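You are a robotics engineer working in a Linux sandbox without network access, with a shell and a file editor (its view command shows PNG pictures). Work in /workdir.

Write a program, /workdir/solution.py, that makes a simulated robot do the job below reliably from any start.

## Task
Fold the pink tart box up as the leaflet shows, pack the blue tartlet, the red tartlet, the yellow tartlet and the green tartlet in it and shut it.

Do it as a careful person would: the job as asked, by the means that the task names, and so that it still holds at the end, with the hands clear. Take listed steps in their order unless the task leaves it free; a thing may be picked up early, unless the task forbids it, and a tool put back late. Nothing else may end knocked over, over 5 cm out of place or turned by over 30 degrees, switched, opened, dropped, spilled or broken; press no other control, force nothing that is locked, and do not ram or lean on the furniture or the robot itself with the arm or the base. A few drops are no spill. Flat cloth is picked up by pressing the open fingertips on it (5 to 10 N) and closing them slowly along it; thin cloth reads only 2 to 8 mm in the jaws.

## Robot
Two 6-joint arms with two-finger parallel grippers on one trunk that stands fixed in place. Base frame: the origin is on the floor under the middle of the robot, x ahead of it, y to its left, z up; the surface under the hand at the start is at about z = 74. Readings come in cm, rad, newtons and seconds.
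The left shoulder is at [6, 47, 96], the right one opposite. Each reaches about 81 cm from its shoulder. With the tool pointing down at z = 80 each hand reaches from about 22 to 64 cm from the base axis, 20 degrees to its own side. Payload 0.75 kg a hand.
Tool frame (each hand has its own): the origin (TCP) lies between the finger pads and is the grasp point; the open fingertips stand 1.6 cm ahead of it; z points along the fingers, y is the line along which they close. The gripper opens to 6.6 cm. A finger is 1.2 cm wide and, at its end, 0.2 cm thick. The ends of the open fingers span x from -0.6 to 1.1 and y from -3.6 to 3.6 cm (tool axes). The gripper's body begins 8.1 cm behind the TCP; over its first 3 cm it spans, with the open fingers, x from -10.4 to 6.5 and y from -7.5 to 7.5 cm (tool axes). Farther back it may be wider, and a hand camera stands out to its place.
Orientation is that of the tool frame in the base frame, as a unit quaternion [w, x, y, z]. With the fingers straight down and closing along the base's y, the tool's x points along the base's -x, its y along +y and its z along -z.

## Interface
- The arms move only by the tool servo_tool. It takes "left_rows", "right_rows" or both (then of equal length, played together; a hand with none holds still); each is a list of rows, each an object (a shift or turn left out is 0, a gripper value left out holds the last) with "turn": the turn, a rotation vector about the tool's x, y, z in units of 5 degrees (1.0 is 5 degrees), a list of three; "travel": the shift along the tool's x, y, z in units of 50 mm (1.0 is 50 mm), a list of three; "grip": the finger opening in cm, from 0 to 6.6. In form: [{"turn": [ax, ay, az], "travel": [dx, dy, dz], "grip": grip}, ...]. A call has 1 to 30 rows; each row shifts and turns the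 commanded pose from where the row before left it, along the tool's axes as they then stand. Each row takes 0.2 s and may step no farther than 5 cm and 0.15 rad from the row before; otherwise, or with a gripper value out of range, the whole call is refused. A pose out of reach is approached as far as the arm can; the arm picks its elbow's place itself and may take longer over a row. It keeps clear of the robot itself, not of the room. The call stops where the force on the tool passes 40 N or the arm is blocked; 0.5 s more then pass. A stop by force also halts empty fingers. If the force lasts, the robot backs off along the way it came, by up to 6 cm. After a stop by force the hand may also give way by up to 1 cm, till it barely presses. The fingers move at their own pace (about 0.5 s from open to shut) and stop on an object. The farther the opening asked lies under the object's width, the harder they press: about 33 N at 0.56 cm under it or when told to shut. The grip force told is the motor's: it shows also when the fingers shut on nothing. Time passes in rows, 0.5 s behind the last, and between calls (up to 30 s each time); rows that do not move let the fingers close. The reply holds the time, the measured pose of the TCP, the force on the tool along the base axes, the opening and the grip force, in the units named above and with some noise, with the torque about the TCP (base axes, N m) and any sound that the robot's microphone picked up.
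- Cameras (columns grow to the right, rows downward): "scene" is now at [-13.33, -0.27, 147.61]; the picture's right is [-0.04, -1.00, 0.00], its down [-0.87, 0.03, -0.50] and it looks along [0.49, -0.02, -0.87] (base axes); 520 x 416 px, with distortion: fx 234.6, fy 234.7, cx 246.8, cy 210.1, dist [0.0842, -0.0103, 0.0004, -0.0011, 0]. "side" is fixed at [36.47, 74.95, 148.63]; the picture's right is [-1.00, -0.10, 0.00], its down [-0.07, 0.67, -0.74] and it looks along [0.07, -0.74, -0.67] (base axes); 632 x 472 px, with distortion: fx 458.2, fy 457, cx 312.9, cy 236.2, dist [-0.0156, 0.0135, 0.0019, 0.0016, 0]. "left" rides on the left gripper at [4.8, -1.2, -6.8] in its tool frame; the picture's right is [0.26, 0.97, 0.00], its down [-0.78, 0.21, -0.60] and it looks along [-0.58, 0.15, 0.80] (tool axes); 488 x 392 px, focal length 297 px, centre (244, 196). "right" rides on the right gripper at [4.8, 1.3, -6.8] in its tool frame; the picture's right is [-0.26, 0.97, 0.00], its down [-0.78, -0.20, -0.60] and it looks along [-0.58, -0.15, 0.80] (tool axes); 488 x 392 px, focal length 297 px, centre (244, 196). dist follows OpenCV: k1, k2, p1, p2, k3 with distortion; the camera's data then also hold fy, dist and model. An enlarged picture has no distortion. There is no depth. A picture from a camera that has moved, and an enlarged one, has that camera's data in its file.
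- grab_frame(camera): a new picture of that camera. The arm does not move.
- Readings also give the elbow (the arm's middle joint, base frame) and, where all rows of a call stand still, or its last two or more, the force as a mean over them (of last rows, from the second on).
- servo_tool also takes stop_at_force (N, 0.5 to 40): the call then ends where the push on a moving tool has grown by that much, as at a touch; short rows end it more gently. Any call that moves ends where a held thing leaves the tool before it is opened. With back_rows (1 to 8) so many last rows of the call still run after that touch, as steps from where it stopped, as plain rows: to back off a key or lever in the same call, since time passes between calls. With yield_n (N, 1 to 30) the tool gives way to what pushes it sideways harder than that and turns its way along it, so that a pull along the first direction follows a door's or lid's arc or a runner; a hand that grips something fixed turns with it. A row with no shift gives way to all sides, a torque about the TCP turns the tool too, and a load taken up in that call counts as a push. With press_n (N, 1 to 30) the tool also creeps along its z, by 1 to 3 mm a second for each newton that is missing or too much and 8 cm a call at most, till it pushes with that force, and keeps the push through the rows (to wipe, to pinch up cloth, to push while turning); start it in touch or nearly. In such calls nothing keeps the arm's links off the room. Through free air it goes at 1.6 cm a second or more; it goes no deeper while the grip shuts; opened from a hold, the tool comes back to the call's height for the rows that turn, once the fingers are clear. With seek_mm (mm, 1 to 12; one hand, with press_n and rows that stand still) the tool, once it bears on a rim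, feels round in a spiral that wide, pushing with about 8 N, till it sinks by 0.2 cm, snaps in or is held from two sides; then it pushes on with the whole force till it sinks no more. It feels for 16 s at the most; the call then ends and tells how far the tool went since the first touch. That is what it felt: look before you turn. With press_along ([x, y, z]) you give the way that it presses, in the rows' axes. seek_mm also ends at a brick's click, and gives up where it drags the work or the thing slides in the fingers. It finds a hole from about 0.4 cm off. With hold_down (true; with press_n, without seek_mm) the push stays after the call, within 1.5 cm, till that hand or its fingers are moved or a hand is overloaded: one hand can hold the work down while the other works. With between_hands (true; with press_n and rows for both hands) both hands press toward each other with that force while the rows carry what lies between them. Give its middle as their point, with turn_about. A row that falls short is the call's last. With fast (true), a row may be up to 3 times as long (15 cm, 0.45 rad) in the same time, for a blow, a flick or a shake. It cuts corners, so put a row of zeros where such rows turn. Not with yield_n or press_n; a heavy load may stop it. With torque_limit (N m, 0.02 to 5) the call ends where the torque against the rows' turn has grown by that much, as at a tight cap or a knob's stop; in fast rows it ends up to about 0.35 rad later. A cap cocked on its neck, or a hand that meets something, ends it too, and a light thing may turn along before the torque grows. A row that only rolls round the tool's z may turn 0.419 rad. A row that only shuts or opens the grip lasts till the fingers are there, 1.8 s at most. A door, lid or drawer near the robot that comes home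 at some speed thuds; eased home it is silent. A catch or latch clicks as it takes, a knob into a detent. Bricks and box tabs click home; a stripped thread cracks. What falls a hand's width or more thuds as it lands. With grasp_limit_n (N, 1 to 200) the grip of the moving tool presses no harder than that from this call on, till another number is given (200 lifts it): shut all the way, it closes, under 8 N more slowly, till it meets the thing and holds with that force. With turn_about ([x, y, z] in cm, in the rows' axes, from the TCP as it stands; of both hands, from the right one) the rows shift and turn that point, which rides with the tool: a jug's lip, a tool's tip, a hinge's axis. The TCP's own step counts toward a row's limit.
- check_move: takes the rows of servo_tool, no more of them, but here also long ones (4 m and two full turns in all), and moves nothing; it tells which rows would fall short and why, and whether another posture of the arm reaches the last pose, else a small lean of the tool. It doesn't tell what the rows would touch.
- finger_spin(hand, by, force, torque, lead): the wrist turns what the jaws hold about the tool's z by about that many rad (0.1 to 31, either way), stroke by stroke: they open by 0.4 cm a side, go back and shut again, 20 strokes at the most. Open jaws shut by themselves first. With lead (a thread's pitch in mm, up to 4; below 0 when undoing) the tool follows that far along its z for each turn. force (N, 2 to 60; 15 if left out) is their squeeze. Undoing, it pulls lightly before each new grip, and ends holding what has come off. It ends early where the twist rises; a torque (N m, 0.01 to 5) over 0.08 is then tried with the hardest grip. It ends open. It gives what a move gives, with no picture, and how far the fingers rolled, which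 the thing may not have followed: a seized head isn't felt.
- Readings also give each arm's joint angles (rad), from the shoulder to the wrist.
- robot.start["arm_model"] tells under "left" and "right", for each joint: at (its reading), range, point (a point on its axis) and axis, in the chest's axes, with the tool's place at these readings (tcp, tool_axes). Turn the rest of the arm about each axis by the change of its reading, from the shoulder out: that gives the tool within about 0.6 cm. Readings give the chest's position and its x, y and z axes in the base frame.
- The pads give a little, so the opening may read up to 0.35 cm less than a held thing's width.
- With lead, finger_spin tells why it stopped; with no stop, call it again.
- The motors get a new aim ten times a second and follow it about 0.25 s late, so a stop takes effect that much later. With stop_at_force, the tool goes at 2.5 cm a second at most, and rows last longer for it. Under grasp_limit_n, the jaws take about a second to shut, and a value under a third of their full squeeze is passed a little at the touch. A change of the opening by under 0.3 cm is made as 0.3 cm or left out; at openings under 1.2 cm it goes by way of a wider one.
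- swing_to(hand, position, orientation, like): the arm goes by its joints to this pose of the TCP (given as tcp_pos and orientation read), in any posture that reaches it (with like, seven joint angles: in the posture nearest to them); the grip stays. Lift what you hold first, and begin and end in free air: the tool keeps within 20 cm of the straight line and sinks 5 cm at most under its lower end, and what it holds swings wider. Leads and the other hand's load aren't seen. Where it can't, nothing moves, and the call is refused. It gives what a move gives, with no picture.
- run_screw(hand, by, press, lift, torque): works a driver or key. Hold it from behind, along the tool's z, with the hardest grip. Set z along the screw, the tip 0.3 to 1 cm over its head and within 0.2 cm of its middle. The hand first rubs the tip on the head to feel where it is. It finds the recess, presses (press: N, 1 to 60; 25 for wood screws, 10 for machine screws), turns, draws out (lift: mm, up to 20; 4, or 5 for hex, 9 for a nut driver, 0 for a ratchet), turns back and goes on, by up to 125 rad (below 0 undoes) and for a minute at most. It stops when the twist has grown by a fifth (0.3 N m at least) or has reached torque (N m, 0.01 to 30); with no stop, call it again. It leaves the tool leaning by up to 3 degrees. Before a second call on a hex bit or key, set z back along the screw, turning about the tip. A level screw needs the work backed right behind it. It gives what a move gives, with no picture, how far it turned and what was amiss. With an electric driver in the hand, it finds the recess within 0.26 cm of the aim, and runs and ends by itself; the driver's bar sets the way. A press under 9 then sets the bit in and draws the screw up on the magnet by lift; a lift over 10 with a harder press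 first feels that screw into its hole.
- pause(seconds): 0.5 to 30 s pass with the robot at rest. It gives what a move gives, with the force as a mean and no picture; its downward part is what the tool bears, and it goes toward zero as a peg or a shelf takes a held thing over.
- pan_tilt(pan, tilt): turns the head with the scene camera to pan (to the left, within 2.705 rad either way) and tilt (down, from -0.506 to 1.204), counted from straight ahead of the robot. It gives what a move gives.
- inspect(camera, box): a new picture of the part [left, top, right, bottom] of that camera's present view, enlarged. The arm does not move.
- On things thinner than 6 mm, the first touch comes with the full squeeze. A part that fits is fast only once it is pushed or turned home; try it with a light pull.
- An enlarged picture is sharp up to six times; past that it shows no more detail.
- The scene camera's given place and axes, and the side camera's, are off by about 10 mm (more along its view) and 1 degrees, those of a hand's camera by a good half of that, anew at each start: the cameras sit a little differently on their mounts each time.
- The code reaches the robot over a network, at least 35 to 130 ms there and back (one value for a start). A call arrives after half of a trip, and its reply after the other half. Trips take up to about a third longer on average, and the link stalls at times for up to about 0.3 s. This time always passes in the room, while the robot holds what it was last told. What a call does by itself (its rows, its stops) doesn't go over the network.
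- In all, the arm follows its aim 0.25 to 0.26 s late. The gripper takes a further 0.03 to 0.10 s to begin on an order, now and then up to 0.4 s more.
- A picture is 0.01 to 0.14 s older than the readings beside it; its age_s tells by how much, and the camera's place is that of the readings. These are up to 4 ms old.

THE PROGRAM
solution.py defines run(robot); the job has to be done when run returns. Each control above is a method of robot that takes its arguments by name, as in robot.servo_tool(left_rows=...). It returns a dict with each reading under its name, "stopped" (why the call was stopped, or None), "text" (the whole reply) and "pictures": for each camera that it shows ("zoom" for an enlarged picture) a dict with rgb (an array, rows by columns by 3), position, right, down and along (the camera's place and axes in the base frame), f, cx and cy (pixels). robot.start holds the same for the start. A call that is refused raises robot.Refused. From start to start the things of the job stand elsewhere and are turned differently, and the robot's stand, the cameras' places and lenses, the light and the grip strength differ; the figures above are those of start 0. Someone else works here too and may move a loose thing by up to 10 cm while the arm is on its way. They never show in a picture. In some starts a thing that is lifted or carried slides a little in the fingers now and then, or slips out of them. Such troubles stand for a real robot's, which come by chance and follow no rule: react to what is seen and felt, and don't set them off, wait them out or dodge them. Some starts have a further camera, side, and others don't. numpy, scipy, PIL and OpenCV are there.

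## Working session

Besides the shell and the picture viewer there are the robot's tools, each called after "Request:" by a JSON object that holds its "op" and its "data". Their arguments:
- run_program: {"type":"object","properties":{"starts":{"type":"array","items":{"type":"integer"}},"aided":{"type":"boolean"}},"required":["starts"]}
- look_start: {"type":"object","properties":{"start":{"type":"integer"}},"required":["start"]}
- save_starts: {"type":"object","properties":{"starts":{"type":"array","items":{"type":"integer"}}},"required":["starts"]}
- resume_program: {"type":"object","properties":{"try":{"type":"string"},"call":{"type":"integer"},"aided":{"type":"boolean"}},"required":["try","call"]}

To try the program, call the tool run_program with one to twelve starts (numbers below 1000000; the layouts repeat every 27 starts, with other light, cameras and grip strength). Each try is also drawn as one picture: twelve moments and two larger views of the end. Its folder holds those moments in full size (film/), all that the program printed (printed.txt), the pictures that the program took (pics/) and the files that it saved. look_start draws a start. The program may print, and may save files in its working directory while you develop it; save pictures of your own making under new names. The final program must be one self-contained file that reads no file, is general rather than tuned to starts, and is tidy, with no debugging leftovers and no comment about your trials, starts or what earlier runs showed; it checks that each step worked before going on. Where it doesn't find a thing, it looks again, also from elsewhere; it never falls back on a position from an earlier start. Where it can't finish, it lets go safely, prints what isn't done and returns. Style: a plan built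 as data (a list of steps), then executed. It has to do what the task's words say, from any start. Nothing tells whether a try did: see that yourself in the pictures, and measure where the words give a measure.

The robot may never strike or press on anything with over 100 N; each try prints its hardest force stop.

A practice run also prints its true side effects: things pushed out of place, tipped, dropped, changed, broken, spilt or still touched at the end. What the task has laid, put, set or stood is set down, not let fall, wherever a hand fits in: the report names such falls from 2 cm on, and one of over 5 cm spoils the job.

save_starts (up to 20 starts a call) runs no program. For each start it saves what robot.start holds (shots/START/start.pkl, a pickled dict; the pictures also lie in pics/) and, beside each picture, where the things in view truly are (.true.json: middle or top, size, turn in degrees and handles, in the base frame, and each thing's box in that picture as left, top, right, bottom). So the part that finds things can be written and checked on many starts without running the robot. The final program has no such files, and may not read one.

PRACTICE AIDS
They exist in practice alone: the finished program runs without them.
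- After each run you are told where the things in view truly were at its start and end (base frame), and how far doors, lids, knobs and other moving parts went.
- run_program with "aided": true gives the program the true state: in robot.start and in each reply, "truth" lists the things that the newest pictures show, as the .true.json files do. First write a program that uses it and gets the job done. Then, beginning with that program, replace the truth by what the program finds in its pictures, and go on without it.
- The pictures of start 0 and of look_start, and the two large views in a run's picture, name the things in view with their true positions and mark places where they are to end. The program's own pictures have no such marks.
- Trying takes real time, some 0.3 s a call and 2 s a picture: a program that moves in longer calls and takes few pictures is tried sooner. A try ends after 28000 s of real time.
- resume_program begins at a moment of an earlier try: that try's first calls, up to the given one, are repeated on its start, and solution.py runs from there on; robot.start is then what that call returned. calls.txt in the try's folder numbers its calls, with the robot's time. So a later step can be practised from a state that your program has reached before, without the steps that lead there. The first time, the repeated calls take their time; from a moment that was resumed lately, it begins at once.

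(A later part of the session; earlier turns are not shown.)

```bash
cd /workdir; cat fin/bench.py
```

```text
HALF_TIP = 0.45
STAND = (18.1, 86.6)
WORK_X, WORK_YAW = 39.8, 1.5
TABLE_VIEW = [(x, y, TABLE) for x in (22, 80) for y in (-62, 62)]
BOX_VIEW = [(x, y, 0) for x in (-15, 15) for y in (-21, 35)] + [(0, 8, 24)]

Hold = namedtuple("Hold", "role stances point")
Spot = namedtuple("Spot", "y skew room span least")


def stance(toward_x=0.0, toward_y=0.0, roll=0.0):
    """A tool that points down, rolled (0: closing along y), its wrist then leant toward y and toward x; in degrees."""
    a, b, c = np.radians([toward_x, toward_y, roll])
    return ry(a) @ rx(-b) @ rz(c) @ ry(np.pi)


def outreach(arm, point, lean, roll=0.0, swerve=0.0):
    """A tool that leans from straight down the way the arm reaches out to a point; in degrees."""
    way = point - arm.kin.shoulder
    return rz(np.arctan2(way[1], way[0]) + np.radians(swerve)) @ ry(np.radians(180 - lean)) @ rz(np.radians(roll))


def arc(out, angle):
    """The direction of a panel that lay along out and is raised by angle (degrees)."""
    return out * np.cos(np.radians(angle)) + UP * np.sin(np.radians(angle))


def through(at, *keys, n=4):
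    """The goals that at gives on the way from one tuple of its arguments to the next."""
    return [at(*v) for a, b in zip(keys, keys[1:]) for v in np.linspace(a, b, n + 1)[1:]]


def raised(goal, height):
    return Goal(shifted(goal.at, UP * height), goal.grip, tip=goal.tip)


def hand_balls(arm, q, grip):
    """Middles and radii of balls that enclose a hand and its forearm."""
    elbow, wrist, T = arm.kin.chain(q + arm.offset)
    balls = ([(0, y, -8.4, 2.2) for y in (-6, -3, 0, 3, 6)] + [(x, 0, -12.6, 3.1) for x in (-10.5, -7, -3.5)]
             + [(5, -1.2 * SIDE[arm.hand], -8, 1.9), (0, 0, -12, 4), (0, 0, -17, 4.2)]
             + [(0, s * (grip / 2 + y), z, r) for s in (-1, 1) for y, z, r in ((1.6, -5, 2.2), (0.8, -1.8, 1.4))])
    balls = np.array(balls, float)
    fore = wrist + np.linspace(0, 1, 7)[:, None] * (elbow - wrist)
    return np.r_[apply(T, balls[:, :3]), fore], np.r_[balls[:, 3], np.full(7, 4.2)]


class Bench:
    """What is known of the table, and moves given in the box's frame. The hands are named by the box's end that they work at."""

    def __init__(self, robot):
        self.rig = Rig(robot)
        self.arm, self.calibration = self.rig.arm, Calibration(self.rig)
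        self.box, self.leaflet = Box(WORK_X, 0, 0), None
        self.tartlets, self.fallen, self.missed = {}, set(), []
        self.holding, self.overbent = None, {}

    @property
    def locked(self):
        """Whether the inner wall's tabs have been heard to click into their slots."""
        return "click" in self.rig.heard

    @property
    def B(self):
        return self.box.frame

    @property
    def sense(self):
        """1 where the lid lies to the left, else -1."""
        return np.sign(np.cos(self.box.place[2]))

    @property
    def front(self):
        return "right" if self.sense > 0 else "left"

    @property
    def back(self):
        return "left" if self.sense > 0 else "right"

    def holds(self, hand):
        return self.holding is not None and getattr(self, self.holding.role) == hand

    def look(self, *unsure):
        """Finds the box anew. Each of unsure is a tuple of hinges that may stand at any angle."""
        picture = self.rig.scene_picture(apply(self.B, BOX_VIEW))
        box, votes = fit_box(picture, self.box, {})
        if votes[0].sum() < 3 * votes[1].sum():
            found = search_box(self.rig.scene_picture(TABLE_VIEW), self.box, self.box.place[2] + np.radians(np.arange(-40, 41, 4)))
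            if np.linalg.norm(found.place[:2] - box.place[:2]) > 3:
                picture = self.rig.scene_picture(apply(found.frame, BOX_VIEW))
            box = max(fit_box(picture, box, {}), fit_box(picture, found, {}), key=lambda fit: merit(fit[1]))[0]
        for names in unsure:
            box = scan_hinges(picture, box, names)
        box, votes = fit_box(picture, box, {name: 3 for name in HINGES if box.angle[name]}, 0.5, (6, 3))
        if merit(votes) < 20:
            raise Failed("the box cannot be made out")
        self.box = box
        return picture

    def expect(self, angles):
        self.box = self.box.bent(angles)

    def goal(self, R, point, grip=0.0, finger=None, push=(0, 0, 0), corner=-UP):
        """The tool turned as R with a fingertip's corner at point; finger and corner are the ways in which they lie."""
        y = 0.0 if finger is None else np.sign(R[:, 1] @ finger) * grip / 2
        tip, mirror = np.array([HALF_TIP * np.clip(R[:, 0] @ corner * 5, -1, 1), y, TIP]), np.diag([1, self.sense, 1])
        return Goal(self.B @ frame(R @ mirror, point - R @ tip), grip, self.B[:3, :3] @ push, mirror @ tip)

    def off_leaflet(self, points):
        """How far points keep off the propped-up leaflet and the space behind it."""
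        if self.leaflet is None:
            return np.full(len(points), 99.0)
        x, y, z = apply(inv(self.leaflet), points).T
        return np.max([0.5 * z - 0.87 * x, np.abs(y) - 20.5, z - 30], 0)

    def leeway(self, hand, goals):
        """How well a path keeps off joint limits, the table, the leaflet, the robot's stand and the other hand; 1 or more is good."""
        arm, other = self.arm[hand], self.arm["left" if hand == "right" else "right"]
        there, size = hand_balls(other, other.aim, other.grip)
        worst, joints, walls = [], [arm.solve(goal.at) for goal in goals], 4 * (self.box.angle["near side"] > 45)
        if any(q is None for q in joints) or np.ptp(joints, axis=0).max() > 4.5:
            return np.full(8, -9.0)
        for goal, q in zip(goals, joints):
            here, radii = hand_balls(arm, q, goal.grip)
            inside = np.abs(apply(inv(self.B), here[:11])[:, :2]).max(1) < 8.2 + radii[:11] / 2
            worst.append([(q[4] - 0.1) / 0.25, (q[2] - 0.4) / 0.45, (3.0 - abs(q[3])) / 0.2, (3.0 - abs(q[5])) / 0.15,
                          (np.linalg.norm(here[:, None] - there, axis=2) - radii[:, None] - size).min() / 1.5,
                          (here[:11, 2] - walls * inside - radii[:11] - TABLE).min() / 2.5,
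                          (np.maximum(here[:, 0] - STAND[0], here[:, 2] - STAND[1]) - radii).min() / 0.5,
                          (self.off_leaflet(here) - radii).min() + 0.5])
        return np.min(worst, 0)

    def choose(self, hand, path, options, enough=1.0):
        """The first of some options whose path has enough leeway, else the one with the most."""
        scores = [min(self.leeway(hand, path(option)).min(), enough) for option in options]
        if max(scores) < -0.3:
            raise Failed(f"the {hand} hand has no room")
        return options[int(np.argmax(scores))]

    def run(self, hand, goals, speed=2.0, **options):
        self.rig.run([{hand: goal} for goal in goals], speed, **options)

    def rise(self, *hands, height=14.0):
        """Goes straight up as far as a tool can keep its turn, and the rest of the way by the shoulder."""
        straight, swung = {}, {}
        for hand in hands:
            arm, T = self.arm[hand], self.arm[hand].goal()
            q = arm.aim
            while T[2, 3] < TABLE + height - 0.25:
                higher = arm.solve(shifted(T, UP * 0.5))
                if higher is None or np.abs(higher - q).max() > 0.15:
                    swing = (TABLE + height - T[2, 3]) / np.linalg.norm((T[:3, 3] - arm.kin.shoulder)[:2])
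                    swung[hand] = Goal(q - np.eye(6)[1] * swing)
                    break
                q, T = higher, shifted(T, UP * 0.5)
                straight[hand] = Goal(T)
        if straight or swung:
            self.rig.run([stage for stage in (straight, swung) if stage], 3.0)

    def travel(self, hand, goal):
        """Goes by the joints to a goal in free air, by way of a point nearer its own side where the other hand is in the way."""
        arm = self.arm[hand]
        inner = min(arm.goal(), goal.at, key=lambda T: T[1, 3] * SIDE[hand])

        def room(goals):
            ends = [arm.aim] + [arm.solve(goal.at) for goal in goals]
            if any(q is None for q in ends):
                return -9
            way = np.concatenate([np.linspace(a, b, 14) for a, b in zip(ends, ends[1:])])
            return min(self.leeway(hand, [Goal(arm.kin.fk(q + arm.offset), OPEN) for q in way])[4:].min(), 2.0)
        vias = [[Goal(shifted(inner, (dx, dy * SIDE[hand], dz)), goal.grip)]
                for dx, dy, dz in ((0, 7, 0), (0, 12, 3), (-5, 10, 3), (5, 10, 3))]
        self.run(hand, max([[goal]] + [via + [goal] for via in vias], key=room), 3.5, joints=True)

    def park(self, *hands):
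        """Takes hands up and aside, out of the head camera's view of the table."""
        if any(map(self.holds, hands)):
            self.holding = None
        ends = {hand: frame(stance(-10, 10 * SIDE[hand], -45 * SIDE[hand]), [32, 42 * SIDE[hand], TABLE + 24]) for hand in hands}
        away = [hand for hand in hands if np.abs(ends[hand] - self.arm[hand].goal()).max() > 2]
        self.rise(*away, height=24.0 if self.box.angle["back wall"] > 25 else 14.0)
        for hand in sorted(away, key=lambda hand: -self.arm[hand].goal()[1, 3] * SIDE[hand]):
            self.travel(hand, Goal(ends[hand]))

    def let_go(self):
        """Frees whatever the hands pinch or press, opens them wide so that nothing hangs on a finger, and parks them."""
        def open_by(gap):
            self.rig.run([{hand: Goal(grip=min(arm.width + gap, OPEN)) for hand, arm in self.arm.items()}], rows=5, grasp_limit_n=200)

        def ease_off():
            self.rig.run([{hand: Goal(arm.aim - np.eye(6)[1] * 0.025) for hand, arm in self.arm.items()}], rows=3)
        self.holding = None
        for move in [partial(open_by, 1.5), ease_off, partial(open_by, OPEN)] + [partial(self.park, *SIDE)] * 3:
            with suppress(Failed, self.rig.robot.Refused):
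                move()

    def hover(self, hand, goal, gap=1.0, height=12.0, settle=True):
        """Comes down from above to rest a gap over a goal."""
        self.travel(hand, raised(goal, max(TABLE + height - goal.at[2, 3], gap)))
        self.run(hand, [raised(goal, gap)])
        if settle:
            self.rig.settle(hand)

    def plant(self, hand, goal, force):
        self.run(hand, [goal, Goal(push=-UP * force)], rows=3)

    def bear(self, hand, reading):
        """Presses harder till the hand's force reading has come up to a value."""
        arm = self.arm[hand]
        for _ in range(4):
            missing = reading - np.linalg.norm(arm.force)
            if missing > 1.2:
                self.run(hand, [Goal(push=arm.push - UP * min(missing / 1.7, 5))] * 4)

    def insist(self, hand, goal, normal):
        """Changes the push along a normal until the fingertip rests at its goal."""
        arm, n = self.arm[hand], self.B[:3, :3] @ normal
        for _ in range(4):
            self.rig.wait(1.5)
            miss = (apply(goal.at, goal.tip) - apply(arm.pose(), goal.tip)) @ n
            give = ((arm.kin.jacobian(arm.q)[:3].T @ n) ** 2 / arm.STIFF).sum() / 100
            if abs(miss) > 0.08:
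                self.run(hand, [Goal(push=arm.push + n * np.clip(miss / give, -3, 3))], rows=2)

    def wanted(self, spot):
        """The box as it should lie at a spot: square to the robot, and nearer to it where the leaflet leaves too little room."""
        yaw = np.radians(90 - (90 - WORK_YAW) * self.sense)
        for x in np.arange(WORK_X, spot.least, -0.25):
            box = Box(x, (spot.y - spot.skew * (WORK_X - x)) * self.sense, yaw, self.box.angle)
            if self.off_leaflet(apply(box.frame, [(spot.room, y, 0) for y in np.linspace(*spot.span, 15)])).min() > 0:
                break
        return box

    def astray(self, spot):
        """How far the box lies from a spot, and by how many degrees it is turned."""
        miss = self.wanted(spot).place - self.box.place
        return np.hypot(miss[0], miss[1] / 1.5), abs(np.degrees(wrap(miss[2])))

    def way_to(self, spot, n=12):
        """The box on its way from where it lies to a spot."""
        miss = self.wanted(spot).place - self.box.place
        return [Box(*(self.box.place + np.r_[miss[:2], wrap(miss[2])] * t), self.box.angle) for t in np.linspace(0, 1, n + 1)]

    def drag(self, spot):
        """Drags the box to a spot and squares it, one fingertip on its base and one on its lid, a stretch at a time."""
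        def places(point):
            return np.array([apply(box.frame, [*point, CARD]) for box in self.way_to(spot)])

        def stretch(hand, point):
            return np.abs(np.linalg.norm((places(point) - self.arm[hand].kin.shoulder)[:, :2], axis=1) - 44).max()

        def track(hand, option):
            point, lean, roll = option
            turns = [outreach(self.arm[hand], p, lean, roll) for p in places(point)]
            return [Goal(frame(R, p - R @ [0, 0, TIP] + UP * HALF_TIP * abs(R[2, 0])), 0.0) for R, p in zip(turns, places(point))]
        self.park(*SIDE)
        self.look()
        flat, options = self.box.angle["far side"] < 20, {}
        points = {self.front: product((0, 5, -5), [-4.5]) if flat else [(0, 1)],
                  self.back: product((0, 5, -5) if flat else [0], (22, 18))}
        for hand in points:
            ways = product(sorted(points[hand], key=partial(stretch, hand)), (10, 20, 0, 30, -10), (0, 90, -90))
            options[hand] = self.choose(hand, partial(track, hand), list(ways))
            self.hover(hand, track(hand, options[hand])[0])
        before = self.box.place
        self.look()
        if np.abs(self.box.place - before).max() > 1.5:
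            raise Failed("the box has been moved")
        for _ in range(7):
            tracks, stages = {hand: track(hand, option) for hand, option in options.items()}, []
            n = int(120 / max(10, *(np.linalg.norm(goals[-1].at[:3, 3] - goals[0].at[:3, 3]) for goals in tracks.values()))) + 1
            for hand, goals in tracks.items():
                pull = goals[-1].at[:3, 3] - goals[0].at[:3, 3]
                push, rest = 3 * pull / max(np.linalg.norm(pull), 1.0) - UP * 7, [Goal(push=-UP * 7)] * 3
                dragging = [Goal(goal.at, 0.0, push) for goal in goals[:n]]
                stages.append([raised(goals[0], 1), goals[0], goals[0]] + rest + dragging + rest + [raised(goals[n - 1], 1)])
            self.rig.run([dict(zip(options, stage)) for stage in zip(*stages)], 0.6)
            self.box = self.way_to(spot)[n - 1]
            self.look()
            if np.all(np.less(self.astray(spot), (0.7, 1.5))):
                break
        self.park(*SIDE)

    def slide(self, hand, spot):
        """Slides the box to a spot by the hand that holds it down."""
        arm, way = self.arm[hand], np.r_[self.wanted(spot).place[:2] - self.box.place[:2], 0]
        light = Goal(push=-UP * 7)
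        self.run(hand, [light, Goal(shifted(arm.goal(), way), push=unit(way) * 3 - UP * 7), light, Goal(push=arm.push)], 0.5, rows=3)
        self.box = Box(*(self.box.place + way), self.box.angle)
        self.look()

    def hold(self, hold, spot, tolerance):
        """Sees to it that the box lies at a spot, with a hand holding it down."""
        hand = getattr(self, hold.role)

        def at(how):
            return self.goal(stance(*how), [*hold.point, CARD])

        def on_point():
            return np.linalg.norm(apply(inv(self.B) @ self.arm[hand].pose(), [0, 0, TIP])[:2] - hold.point) < 1.6
        self.look()
        if np.any(np.greater(self.astray(spot), (10, tolerance))):
            self.drag(spot)
        if self.holding != hold or not on_point():
            self.park(*SIDE)
            self.look()
            goal = at(self.choose(hand, lambda how: [at(how)], hold.stances))
            self.hover(hand, goal)
            self.look()
            if not on_point():
                raise Failed("the box has been moved")
            self.plant(hand, goal, 14)
            self.holding = hold
            self.look()
        if self.astray(spot)[0] > 0.8:
            self.slide(hand, spot)
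```

```bash
cd /workdir; cat fin/fold.py; cat fin/rig.py
```

```text
SET = 0.66


def leaning(end):
    """Stances with the wrist leant toward an end of the box, the fingers closing along x."""
    return [(0, end * lean, end * roll) for roll in (90, -90) for lean in (12, 20, 5, 25, 0, 30)]


def prying(bench, how, hinge, out, width, angle, short=0.0, down=0.0, squeeze=0.0):
    """The hand astride a flat panel, rocked by an angle over its inner fingertip; the outer one is short of the edge by so much."""
    R, grip = rot(np.cross(out, UP) * np.radians(angle - 3)) @ stance(*how), min(width + 1.5, OPEN)
    goal = bench.goal(R, hinge + out * (width + short - grip) + UP * MID, grip, -out, -UP * down)
    goal.grip -= squeeze
    return goal


def pry(bench, name, hand, how, hinge, angle=31):
    """Lifts a flat panel's edge: slides one fingertip up to it, bears on the other behind the hinge, and rocks the hand
    with a growing pinch."""
    arm, out, width = bench.arm[hand], PANELS[name].out, PANELS[name].width
    at, far = partial(prying, bench, how, hinge, out, width), out[0] > 0

    def rocked(a, down):
        """At a far edge the pinch makes the arm yield toward its own side, which the aim makes up for."""
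        goal = at(a, -0.25, down, 3)
        goal.at = shifted(goal.at, -Y * SIDE[hand] * far * (0.35 + a / 60))
        return goal
    for hardest in (7.5, 10, 8.5):
        bench.hover(hand, at(0, 0.5))
        bench.run(hand, [at(0, 0.5), at(0, 0.5, 3), at(0, -0.25, 3), at(0, -0.25, 6)], rows=3)
        down = np.clip(20 - np.linalg.norm(arm.force) / 2, 4, 15 if far else 10.5)
        bench.run(hand, [at(0, -0.25, down)], rows=3)
        for pinch, angles in ((3.5, [0] * 6 + [*np.linspace(0.5, 4, 8)]), (5.5, np.linspace(5, 11, 5)),
                              (hardest, np.linspace(13, angle, 10))):
            bench.run(hand, [rocked(a, down) for a in angles], grasp_limit_n=pinch)
        bench.rig.wait(5)
        held, eased = arm.width > width - 1.0, min(arm.width + 0.1, OPEN)
        bench.run(hand, [Goal(grip=eased, push=arm.push / 2), Goal(grip=eased, push=-UP), at(angle, 0.5, 1)], rows=3)
        bench.run(hand, [at(2, 0.5)], rows=3, grasp_limit_n=200)
        if held:
            return
        bench.rise(hand)
        bench.look((name,))
        if bench.box.angle[name] > 20:
            return bench.hover(hand, at(2, 0.5), 0.0)
    raise Failed(f"the {name}'s edge could not be lifted")


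def sweeping(bench, how, hinge, out, width, angle, force=0.0):
    """The outer fingertip behind a panel that is raised by an angle."""
    along, normal = arc(out, angle), arc(out, angle + 90)
    if angle < 90:
        point = hinge + along * (width - min((90 - angle) / 45, 1)) - UP * 1.3 + out * MID
    else:
        point = hinge + along * (width - 1.3) - normal * MID
    point[2] = max(point[2], 0.25)
    return bench.goal(stance(*how), point, width + 0.7, out, normal * force * min(angle / 90, 1))


def overbend(bench, name, rest):
    """The angle at which a panel has to be held for it to come to rest at another; a crease keeps the share SET of a bend."""
    now = bench.box.angle[name]
    again = name in bench.overbent and now > 45
    bench.overbent[name] = min(bench.overbent[name] + (rest - now) / SET if again else rest / SET + 18, 172)
    return bench.overbent[name]


def crease(bench, name, role, stances, places, rest, force):
    """Pries a flat panel up, takes it round its hinge, and holds it overbent till the crease has set."""
    hand, panel, now = getattr(bench, role), PANELS[name], bench.box.angle[name]
    out, width, angle = panel.out, panel.width, overbend(bench, name, rest)

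    def clear(how, hinge):
        return bench.goal(stance(*how), hinge + arc(out, min(rest, 90)) * (width - 0.5) + out * 1.5, width + 0.7, out)

    def path(option):
        rock, *pose = option
        goals = [prying(bench, *pose, out, width, a) for a in np.linspace(0, rock, 4)]
        goals += [sweeping(bench, *pose, out, width, a) for a in (45, 90, 120, angle)]
        return goals + [clear(*pose), raised(clear(*pose), 3), raised(goals[0], 10)]
    hinges = [panel.root + np.abs(np.cross(out, UP)) * along for along in places]
    rock, how, hinge = bench.choose(hand, path, [(rock, how, hinge) for rock in (32, 27) for hinge in hinges for how in stances], 0.5)
    at = partial(sweeping, bench, how, hinge, out, width, force=force)
    if now < 18:
        pry(bench, name, hand, how, hinge, rock)
        bench.expect({name: max(bench.box.angle[name], 13)})
        bench.look()
    else:
        bench.hover(hand, prying(bench, how, hinge, out, width, 2, 0.5) if now < 60 else at(now - 30), 0.0)
    bench.run(hand, [at(max(now - 30, 15))], 0.5)
    bench.run(hand, [at(a) for a in np.r_[np.arange(max(21, now - 25), 90, 7.0), np.linspace(90, angle, 9)]])
    bench.insist(hand, at(angle), arc(out, angle + 90))
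    bench.expect({name: rest})
    bench.run(hand, [at(a, force=0) for a in np.linspace(angle, rest + 10, 5)] + [clear(how, hinge)])
    bench.rise(hand)


def tuck(bench, way, end, rest):
    """Turns an ear in with the outer finger, then pinches it against its side till the crease has set."""
    hand, name, e, outward = getattr(bench, end), f"{way} {end} ear", ENDS[end], WAYS[way] * X
    root, now, angle = outward * 8.16 + [0, e * 7.82, 1.8], bench.box.angle[name], min(overbend(bench, name, rest), 160)

    def along(a):
        return e * Y * np.cos(np.radians(a)) - outward * np.sin(np.radians(a))

    def turn(how, a, gap=0.0):
        point = root + along(a) * 4.3 - along(a + 90) * (MID + gap)
        return bench.goal(stance(*how), point, min(OPEN, 3.0 - min(a, 0) / 12), outward, along(a + 90) * max(a, 0) / 90, -e * Y)

    def pinch(how, a, gap=0.0):
        point = root + along(a) * 4.3 - along(a + 90) * (MID + gap)
        grip = min(OPEN, (root - point) @ outward + MID + max(135 - a, 0) / 25)
        return bench.goal(stance(*how), point, grip, -outward, corner=-e * Y)
    how = bench.choose(hand, lambda how: [turn(how, -45, 1.6), turn(how, 95), pinch(how, 28, 1.2), pinch(how, 90), pinch(how, angle)],
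                       [(0, e * lean, e * 90) for lean in (24, 20)])
    turn, pinch = partial(turn, how), partial(pinch, how)
    if now < 45:
        bench.hover(hand, turn(-45, 1.6), 0.0, settle=False)
        bench.run(hand, [turn(-30, 1.0), turn(-15, 0.4)] + [turn(a) for a in range(0, 101, 10)], 0.9)
        bench.rig.wait(3)
        bench.run(hand, [turn(80), turn(60), turn(40), turn(35, 0.5)])
        bench.rise(hand, height=9.5)
    bench.hover(hand, pinch(28, 1.2), 0.0, 9.5 if now < 45 else 12.0)
    bench.run(hand, [pinch(a) for a in np.linspace(45, angle, 15)])
    bench.rig.wait(9)
    bench.expect({name: rest})
    bench.run(hand, [pinch(a) for a in np.linspace(angle, 90, 5)] + [pinch(85, 1.0)])
    bench.rise(hand)


def inner_wall(wall, bend, reach):
    """A point of the inner wall, with the front wall raised by one angle and the inner wall bent from it by another."""
    top = wall + np.interp(bend, [0, 110, 180], [0, 18, 75])
    return np.array([0, -8.16, MID]) + arc(-Y, wall) * 5.7 + arc(-Y, top) * 0.67 + arc(-Y, wall + bend) * reach


def raise_front(bench):
    """Takes the inner wall by its faces, stands the front wall up by it, and holds it till the crease has set."""
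    hand, panel = bench.front, PANELS["inner wall"]
    how = bench.choose(hand, lambda how: [prying(bench, how, panel.root, -Y, panel.width, a) for a in (0, 16, 31)],
                       [(x, 0, 0) for x in (0, -10, 10)])

    def lift(wall, bend, lap, grip):
        point = inner_wall(wall, bend, panel.width - min((90 - wall - bend) / 45, 1)) - UP * lap - Y * MID
        point[2] = max(point[2], 0.25)
        return bench.goal(stance(*how), point, grip, -Y)

    def carry(wall, bend, grip, force):
        return bench.goal(stance(how[0], wall + bend - 90, how[2]), inner_wall(wall, bend, 2.9), grip, push=Y * force)
    if bench.box.angle["front wall"] + bench.box.angle["inner wall"] < 25:
        pry(bench, "inner wall", hand, how, panel.root)
    else:
        bench.hover(hand, prying(bench, how, panel.root, -Y, panel.width, 2, 0.5), 0.0)
    bench.run(hand, [lift(0, 15, 1.3, 6.0)], 0.5)
    bench.run(hand, through(lift, (0, 15, 1.3, 6.0), (0, 35, 1.3, 5.0), (3, 60, 1.6, 3.5), (10, 80, 2.4, 1.6), n=5), 0.6)
    bench.run(hand, [carry(10, 80, 0, 1)], rows=4)
    bench.run(hand, through(carry, (10, 80, 0, 1), (50, 42, 0, 2), (86, 10, 0, 2), n=7))
    bench.rig.wait(8)
    bench.expect({"front wall": 49, "inner wall": 28})
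    bench.run(hand, through(carry, (86, 10, 0, 2), (55, 22, 0, 0), (55, 22, 3, 0)))
    bench.run(hand, [Goal(bench.arm[hand].goal() @ frame(p=[0, 0, -4.5]))])
    bench.rise(hand, height=16.0)


def roll_over(bench):
    """Curls the inner wall over the ears with one finger while the other backs the front wall, and pinches it."""
    hand, x, now = bench.front, 3.5, bench.box.angle

    def at(wall, bend, lean, slack):
        normal = arc(-Y, wall + bend + 90)
        point = inner_wall(wall, bend, 3.7) - normal * (MID + 0.2 * (wall + bend < 150)) + X * x
        grip = min(OPEN, max(point[1] + 8.16 + MID, 0.95) / np.cos(np.radians(lean)) + slack)
        return bench.goal(stance(0, -lean, 0), point, grip, Y, normal * min(bend, 100, 200 - bend) / 40)

    def backing(wall):
        return bench.goal(stance(0, -50, 0), [x, -8.16, MID] + arc(-Y, wall) * 4.5 - arc(-Y, wall + 90) * MID, OPEN, -Y, Y * wall / 45)
    if now["wall top"] + now["inner wall"] < 55:
        keys = [(28, 10, 35, 4), (51, 12, 35, 4), (72, 28, 35, 4), (86, 48, 35, 3), (90, 85, 32, 0.8), (90, 125, 24, 0.6)]
        path, above = [at(*keys[0])] + through(at, *keys[:4]) + through(at, *keys[3:], n=6), UP * 6 - Y
    else:
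        keys = [(90, 80, 35, 0.1), (90, 125, 24, 0.2)]
        path, above = through(backing, [now["front wall"] - 8], [88], n=8) + [at(*keys[0])] + through(at, *keys, n=7), UP * 4 - Y * 5
    bench.choose(hand, lambda _: path[::3], [None])
    bench.hover(hand, Goal(shifted(path[0].at, bench.B[:3, :3] @ above), path[0].grip), 0.0, 15.0, settle=False)
    bench.run(hand, [Goal(path[0].at)])
    bench.run(hand, path[1:], 0.8)
    bench.expect({"front wall": 90, "wall top": 59, "inner wall": 121})
    bench.park(bench.back)
    bench.run(hand, through(at, keys[-1], (90, 150, 8, 0.6), (90, 165, 0, 0.3)), rows=2)
    bench.run(hand, [bench.goal(stance(), [x, -7.82, 2.3], 0, push=-UP * 5)], rows=10)


def pressing(bench, how, y, up=0.0):
    """The shut fingers' ends on the wall top, their lower corner at y."""
    return bench.goal(stance(*how), [-5.5, y, 6.1 + up])


def press_top(bench, how, y):
    """Presses on the wall top while the pinch is eased, till the tabs click.
    Gives the side to which the fingers slid off, if they did."""
    hand, pincher = bench.back, bench.front
    bench.run(hand, [pressing(bench, how, y, 1.0)])
    bench.rig.settle(hand)
    bench.plant(hand, pressing(bench, how, y), 8)
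    bench.run(pincher, [Goal(grip=0)], rows=3, grasp_limit_n=6)
    for reading, grip in ((20, 0), (25, 0), (30, 0), (32, 0), (32, 0.95), (33, 0.95), (33, 1.25), (33, 0)):
        tip = apply(inv(bench.B) @ bench.arm[hand].pose(), [0, 0, TIP])
        if bench.locked:
            break
        if tip[2] < 5.4:
            return np.sign(tip[1] + 7.8)
        bench.bear(hand, reading)
        bench.run(pincher, [Goal(grip=grip)])
        bench.rig.wait(4)
    return 0


def lock_front(bench):
    """Rolls the inner wall over, and presses its top down till the tabs are heard to click into their slots."""
    hand, pincher = bench.back, bench.front
    roll_over(bench)
    bench.look()
    y = (apply(inv(bench.B) @ bench.arm[pincher].pose(), [0, 0, TIP])[1] - 7.75) / 2 + 0.35

    def away(how):
        return Goal(shifted(pressing(bench, how, y, 5).at, bench.B[:3, :3] @ [-3, 3, 0]), 0)
    how = bench.choose(hand, lambda how: [pressing(bench, how, y), pressing(bench, how, y, 1.5), away(how)],
                       [(-30, 15, -90), (-30, 20, -90), (-35, 20, -90)])
    bench.travel(hand, away(how))
    for _ in range(3):
        slid = press_top(bench, how, y)
        if not slid:
            break
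        bench.run(hand, [Goal(), raised(Goal(bench.arm[hand].pose()), 3.5)], rows=3)
        y -= 0.35 * slid
    bench.run(pincher, [Goal(grip=2.6 if bench.locked else OPEN)] * 3)
    bench.run(hand, [Goal(), pressing(bench, how, y, 1.5)], rows=3)
    bench.run(hand, [away(how)], 3.0)
    bench.run(pincher, [Goal(shifted(bench.arm[pincher].pose(), UP * 7))], grasp_limit_n=200)
    bench.park(hand)
    bench.park(pincher)
TIP = 1.6
OPEN = 6.6


class Failed(Exception):
    """A step that cannot be carried out."""


def delta(x):
    return frame(rot(x[3:]), x[:3])


def blend(A, B, t):
    return frame(A[:3, :3] @ rot(rotvec(A[:3, :3].T @ B[:3, :3]) * t), A[:3, 3] + (B[:3, 3] - A[:3, 3]) * t)


def shifted(T, v):
    return frame(T[:3, :3], T[:3, 3] + v)


class Goal:
    """Where a hand is to be: a pose or joint angles, the finger opening, the force it exerts, and the tool's point that counts."""

    def __init__(self, at=None, grip=None, push=(0, 0, 0), tip=(0, 0, TIP)):
        self.at, self.grip, self.push, self.tip = at, grip, np.array(push, float), np.array(tip, float)


class Arm:
    """One arm: its aim, the slack of its joints, and the errors of its readings."""
    SLACK = np.array([0.003, 0.019, 0.010, 0.004, 0.006, 0.003])
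    SAG = np.array([0, -0.007, 0.001, 0, -0.003, 0])
    STIFF = np.array([43.0, 200.0, 210.0, 78.0, 37.0, 10.0])

    def __init__(self, hand, reply):
        self.hand, self.kin = hand, Kinematics(hand)
        self.offset = np.zeros(6)
        self.camera, self.mount = inv(read_pose(reply, hand)) @ camera_frame(reply["pictures"][hand]), np.eye(4)
        self.learnt = np.zeros((2, 6))
        self.grip = reply[hand + "_gripper_width"]
        self.read(reply)
        self.command = self.kin.fk(self.q)
        self.restart()

    def read(self, reply):
        joints = read_joints(reply, self.hand)
        fine = self.kin.ik(read_pose(reply, self.hand), joints)
        self.q = fine if fine is not None and np.abs(fine - joints).max() < 0.01 else joints
        self.force = np.array(reply[self.hand + "_wrist_force"], float)
        self.width = reply[self.hand + "_gripper_width"]

    def restart(self):
        self.aim, self.way, self.push = self.q.copy(), np.zeros(6), np.zeros(3)

    def point(self):
        return self.aim, self.grip, self.push

    def pose(self):
        return self.kin.fk(self.q + self.offset)

    def goal(self):
        return self.kin.fk(self.aim + self.offset)

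    def solve(self, T):
        """Joint angles that put the tool truly at T with the wrist bent downward, or None."""
        q = self.kin.ik(T)
        if q is None:
            return None
        q = q - self.offset
        return q if np.all(q > self.kin.LOW + [.05, .05, .3, .05, 1.93, .05]) and np.all(q < self.kin.HIGH - 0.05) else None

    def learn(self):
        """Corrects the slack of the joints that have come to rest in free air."""
        miss = self.aim - self.q
        for side, way in enumerate((-1, 1)):
            self.learnt[side] = np.clip(self.learnt[side] + np.where(self.way * way > 0.9, miss, 0), -0.018, 0.018)
        self.way = np.where(np.abs(miss) > 0.001, np.sign(miss), self.way)

    def lead(self, q, grip, push):
        """The joint command for an aim: led by the slack the way that each joint moves, and by its give under the push."""
        self.way = np.clip(self.way + 12 * (q - self.aim) / self.SLACK, -1, 1)
        self.aim, self.grip, self.push = q, grip, push
        slack = self.way * self.SLACK + (self.learnt[0] * (1 - self.way) + self.learnt[1] * (1 + self.way)) / 2
        return self.kin.fk(q + self.SAG + slack + self.kin.jacobian(q)[:3].T @ push / 100 / self.STIFF)

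    def parts(self, command):
        step = inv(self.command) @ command
        return int(max(np.linalg.norm(step[:3, 3]) / 4.8, np.linalg.norm(rotvec(step[:3, :3])) / 0.145)) + 1

    def rows(self, command, parts):
        rows, begin = [], self.command
        for i in range(1, parts + 1):
            pose = blend(begin, command, i / parts)
            step, self.command = inv(self.command) @ pose, pose
            rows.append({"travel": (step[:3, 3] / 5).tolist(), "turn": (np.degrees(rotvec(step[:3, :3])) / 5).tolist(),
                         "grip": float(np.clip(self.grip, 0, OPEN))})
        return rows


class Rig:
    """Both arms, moved in true poses of the base frame, and the cameras."""

    def __init__(self, robot):
        self.robot, self.heard = robot, ""
        self.arm = {hand: Arm(hand, robot.start) for hand in SIDE}
        self.scene, self.scene_mount = robot.start["pictures"]["scene"], np.eye(4)

    def listen(self, reply):
        self.heard += " ".join(line for line in reply["text"].split("\n") if line.startswith("heard"))
        return reply

    def take(self, reply):
        for arm in self.arm.values():
            arm.read(reply)
        return self.listen(reply)

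    def wait(self, seconds):
        self.take(self.robot.pause(seconds=seconds))

    def eye(self, picture):
        """The true frame of the camera that took a picture."""
        if "hand" not in picture:
            return picture["told"] @ self.scene_mount
        arm = self.arm[picture["hand"]]
        return arm.kin.fk(picture["q"] + arm.offset) @ arm.camera @ arm.mount

    def hand_picture(self, hand):
        arm = self.arm[hand]
        picture = dict(self.robot.grab_frame(camera=hand)["pictures"][hand], hand=hand)
        q = arm.kin.ik(camera_frame(picture) @ inv(arm.camera), arm.q)
        picture["q"] = q if q is not None and np.abs(q - arm.q).max() < 0.02 else arm.q
        return dict(picture, frame=self.eye(picture))

    def scene_picture(self, points):
        """An enlarged picture from the head that takes in some points."""
        uv = project(self.scene, inv(camera_frame(self.scene)), points)[0]
        size = np.array(self.scene["rgb"].shape[1::-1])
        half = np.minimum((np.ptp(uv, axis=0) * 1.06 / size).max(), 1) * size / 2
        middle = np.clip((uv.min(0) + uv.max(0)) / 2, half, size - half)
        part = np.r_[middle - half, middle + half].astype(int).tolist()
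        picture = dict(self.listen(self.robot.inspect(camera="scene", box=part))["pictures"]["zoom"])
        picture["told"] = camera_frame(picture)
        return dict(picture, frame=self.eye(picture))

    def turn_head(self, pan, tilt):
        self.take(self.robot.pan_tilt(pan=pan, tilt=tilt))
        self.scene = self.robot.grab_frame(camera="scene")["pictures"]["scene"]

    def regain(self, hand):
        """Makes the place where a hand has got to its commanded pose, so that this is known again."""
        now = self.take(self.robot.pause(seconds=0.5))
        with suppress(self.robot.Refused):
            self.take(self.robot.swing_to(hand=hand, position=now[hand + "_tcp_pos"], orientation=now[hand + "_orientation"],
                                          like=now[hand + "_joint angles"]))
        self.arm[hand].command = read_pose(now, hand)

    def play(self, paths, resumes=2, **options):
        """Runs one list of (joints, grip, push) for each hand, all of one length.
        Takes the move up again where it was only interrupted."""
        rows, due = {hand: [] for hand in paths}, []
        for k, points in enumerate(zip(*paths.values())):
            commands = {hand: self.arm[hand].lead(*point) for hand, point in zip(paths, points)}
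            parts = max(self.arm[hand].parts(command) for hand, command in commands.items())
            due += [k] * parts
            for hand, command in commands.items():
                rows[hand] += self.arm[hand].rows(command, parts)
        for i in range(0, len(due), 30):
            reply = self.take(self.robot.servo_tool(**{hand + "_rows": rows[hand][i:i + 30] for hand in rows}, **options))
            stop, short = reply["stopped"], re.search(r"out of reach.*", reply["text"])
            if stop:
                for arm in self.arm.values():
                    arm.command = arm.kin.fk(arm.q)
                slipped = re.search(r"row (\d+).*held thing left", stop)
                row = i + int(slipped[1]) - 1 if slipped else None
            elif short:
                for hand in paths:
                    self.regain(hand)
                row = min(i + 30, len(due)) - 1 if all(float(cm) < 1 for cm in re.findall(r"short by ([\d.]+) cm", short[0])) else None
            else:
                continue
            if row is None or not resumes:
                for hand in SIDE if stop else paths:
                    self.arm[hand].restart()
                raise Failed(f"a move was cut short: {stop or short[0]}")
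            rest = {hand: path[due[row]:] for hand, path in paths.items()}
            idle = {hand: [arm.point()] * (due[-1] + 1 - due[row]) for hand, arm in self.arm.items()}
            return self.play({**idle, **rest}, resumes - 1, **options)

    def run(self, stages, speed=2.0, joints=False, rows=1, **options):
        """Goes through stages {hand: goal}, on straight lines or by the joints, each in so many rows at least."""
        hands = [hand for hand in SIDE if any(hand in stage for stage in stages)]
        paths = {hand: [self.arm[hand].point()] for hand in hands}
        for stage in stages:
            n = rows
            while True:
                legs = {hand: self.leg(hand, paths[hand][-1], stage.get(hand), n, joints) for hand in hands}
                need = max(self.strain(hand, [paths[hand][-1]] + legs[hand], speed) for hand in hands)
                if need <= 1.001:
                    break
                n = max(n + 1, int(n * need))
                if n > 150:
                    raise Failed("a move passes a singular posture")
            for hand in hands:
                paths[hand] += legs[hand]
        self.play({hand: path[1:] for hand, path in paths.items()}, **options)

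    def leg(self, hand, begin, goal, n, joints):
        arm, (q, grip, push) = self.arm[hand], begin
        if goal is None:
            return [begin] * n
        target, end_grip = q if goal.at is None else goal.at, grip if goal.grip is None else goal.grip
        start, points = arm.kin.fk(q + arm.offset), []
        end = target if target.ndim == 1 else arm.solve(target) if joints else None
        for i in range(1, n + 1):
            q = begin[0] + (end - begin[0]) * i / n if end is not None else arm.solve(blend(start, target, i / n))
            if q is None:
                raise Failed(f"the {hand} arm does not reach {np.round(target[:3, 3])}")
            points.append((q, grip + (end_grip - grip) * i / n, push + (goal.push - push) * i / n))
        return points

    def strain(self, hand, path, speed):
        """The longest step of a path, as a share of what a row may do."""
        poses = [self.arm[hand].kin.fk(q) for q, _, _ in path]
        steps = [inv(a) @ b for a, b in zip(poses, poses[1:])]
        return max(max(np.linalg.norm(s[:3, 3]) for s in steps) / speed, max(np.linalg.norm(rotvec(s[:3, :3])) for s in steps) / 0.1,
                   np.abs(np.diff([q for q, _, _ in path], axis=0)).max() / 0.2)

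    def settle(self, hand):
        """Works off what is left between aim and reading, for a hand in free air."""
        arm = self.arm[hand]
        for within in (0.2, 0.25, 0.3, 0.38):
            if np.linalg.norm(arm.pose()[:3, 3] - arm.goal()[:3, 3]) < within:
                return
            arm.learn()
            self.play({hand: [arm.point()]})
```

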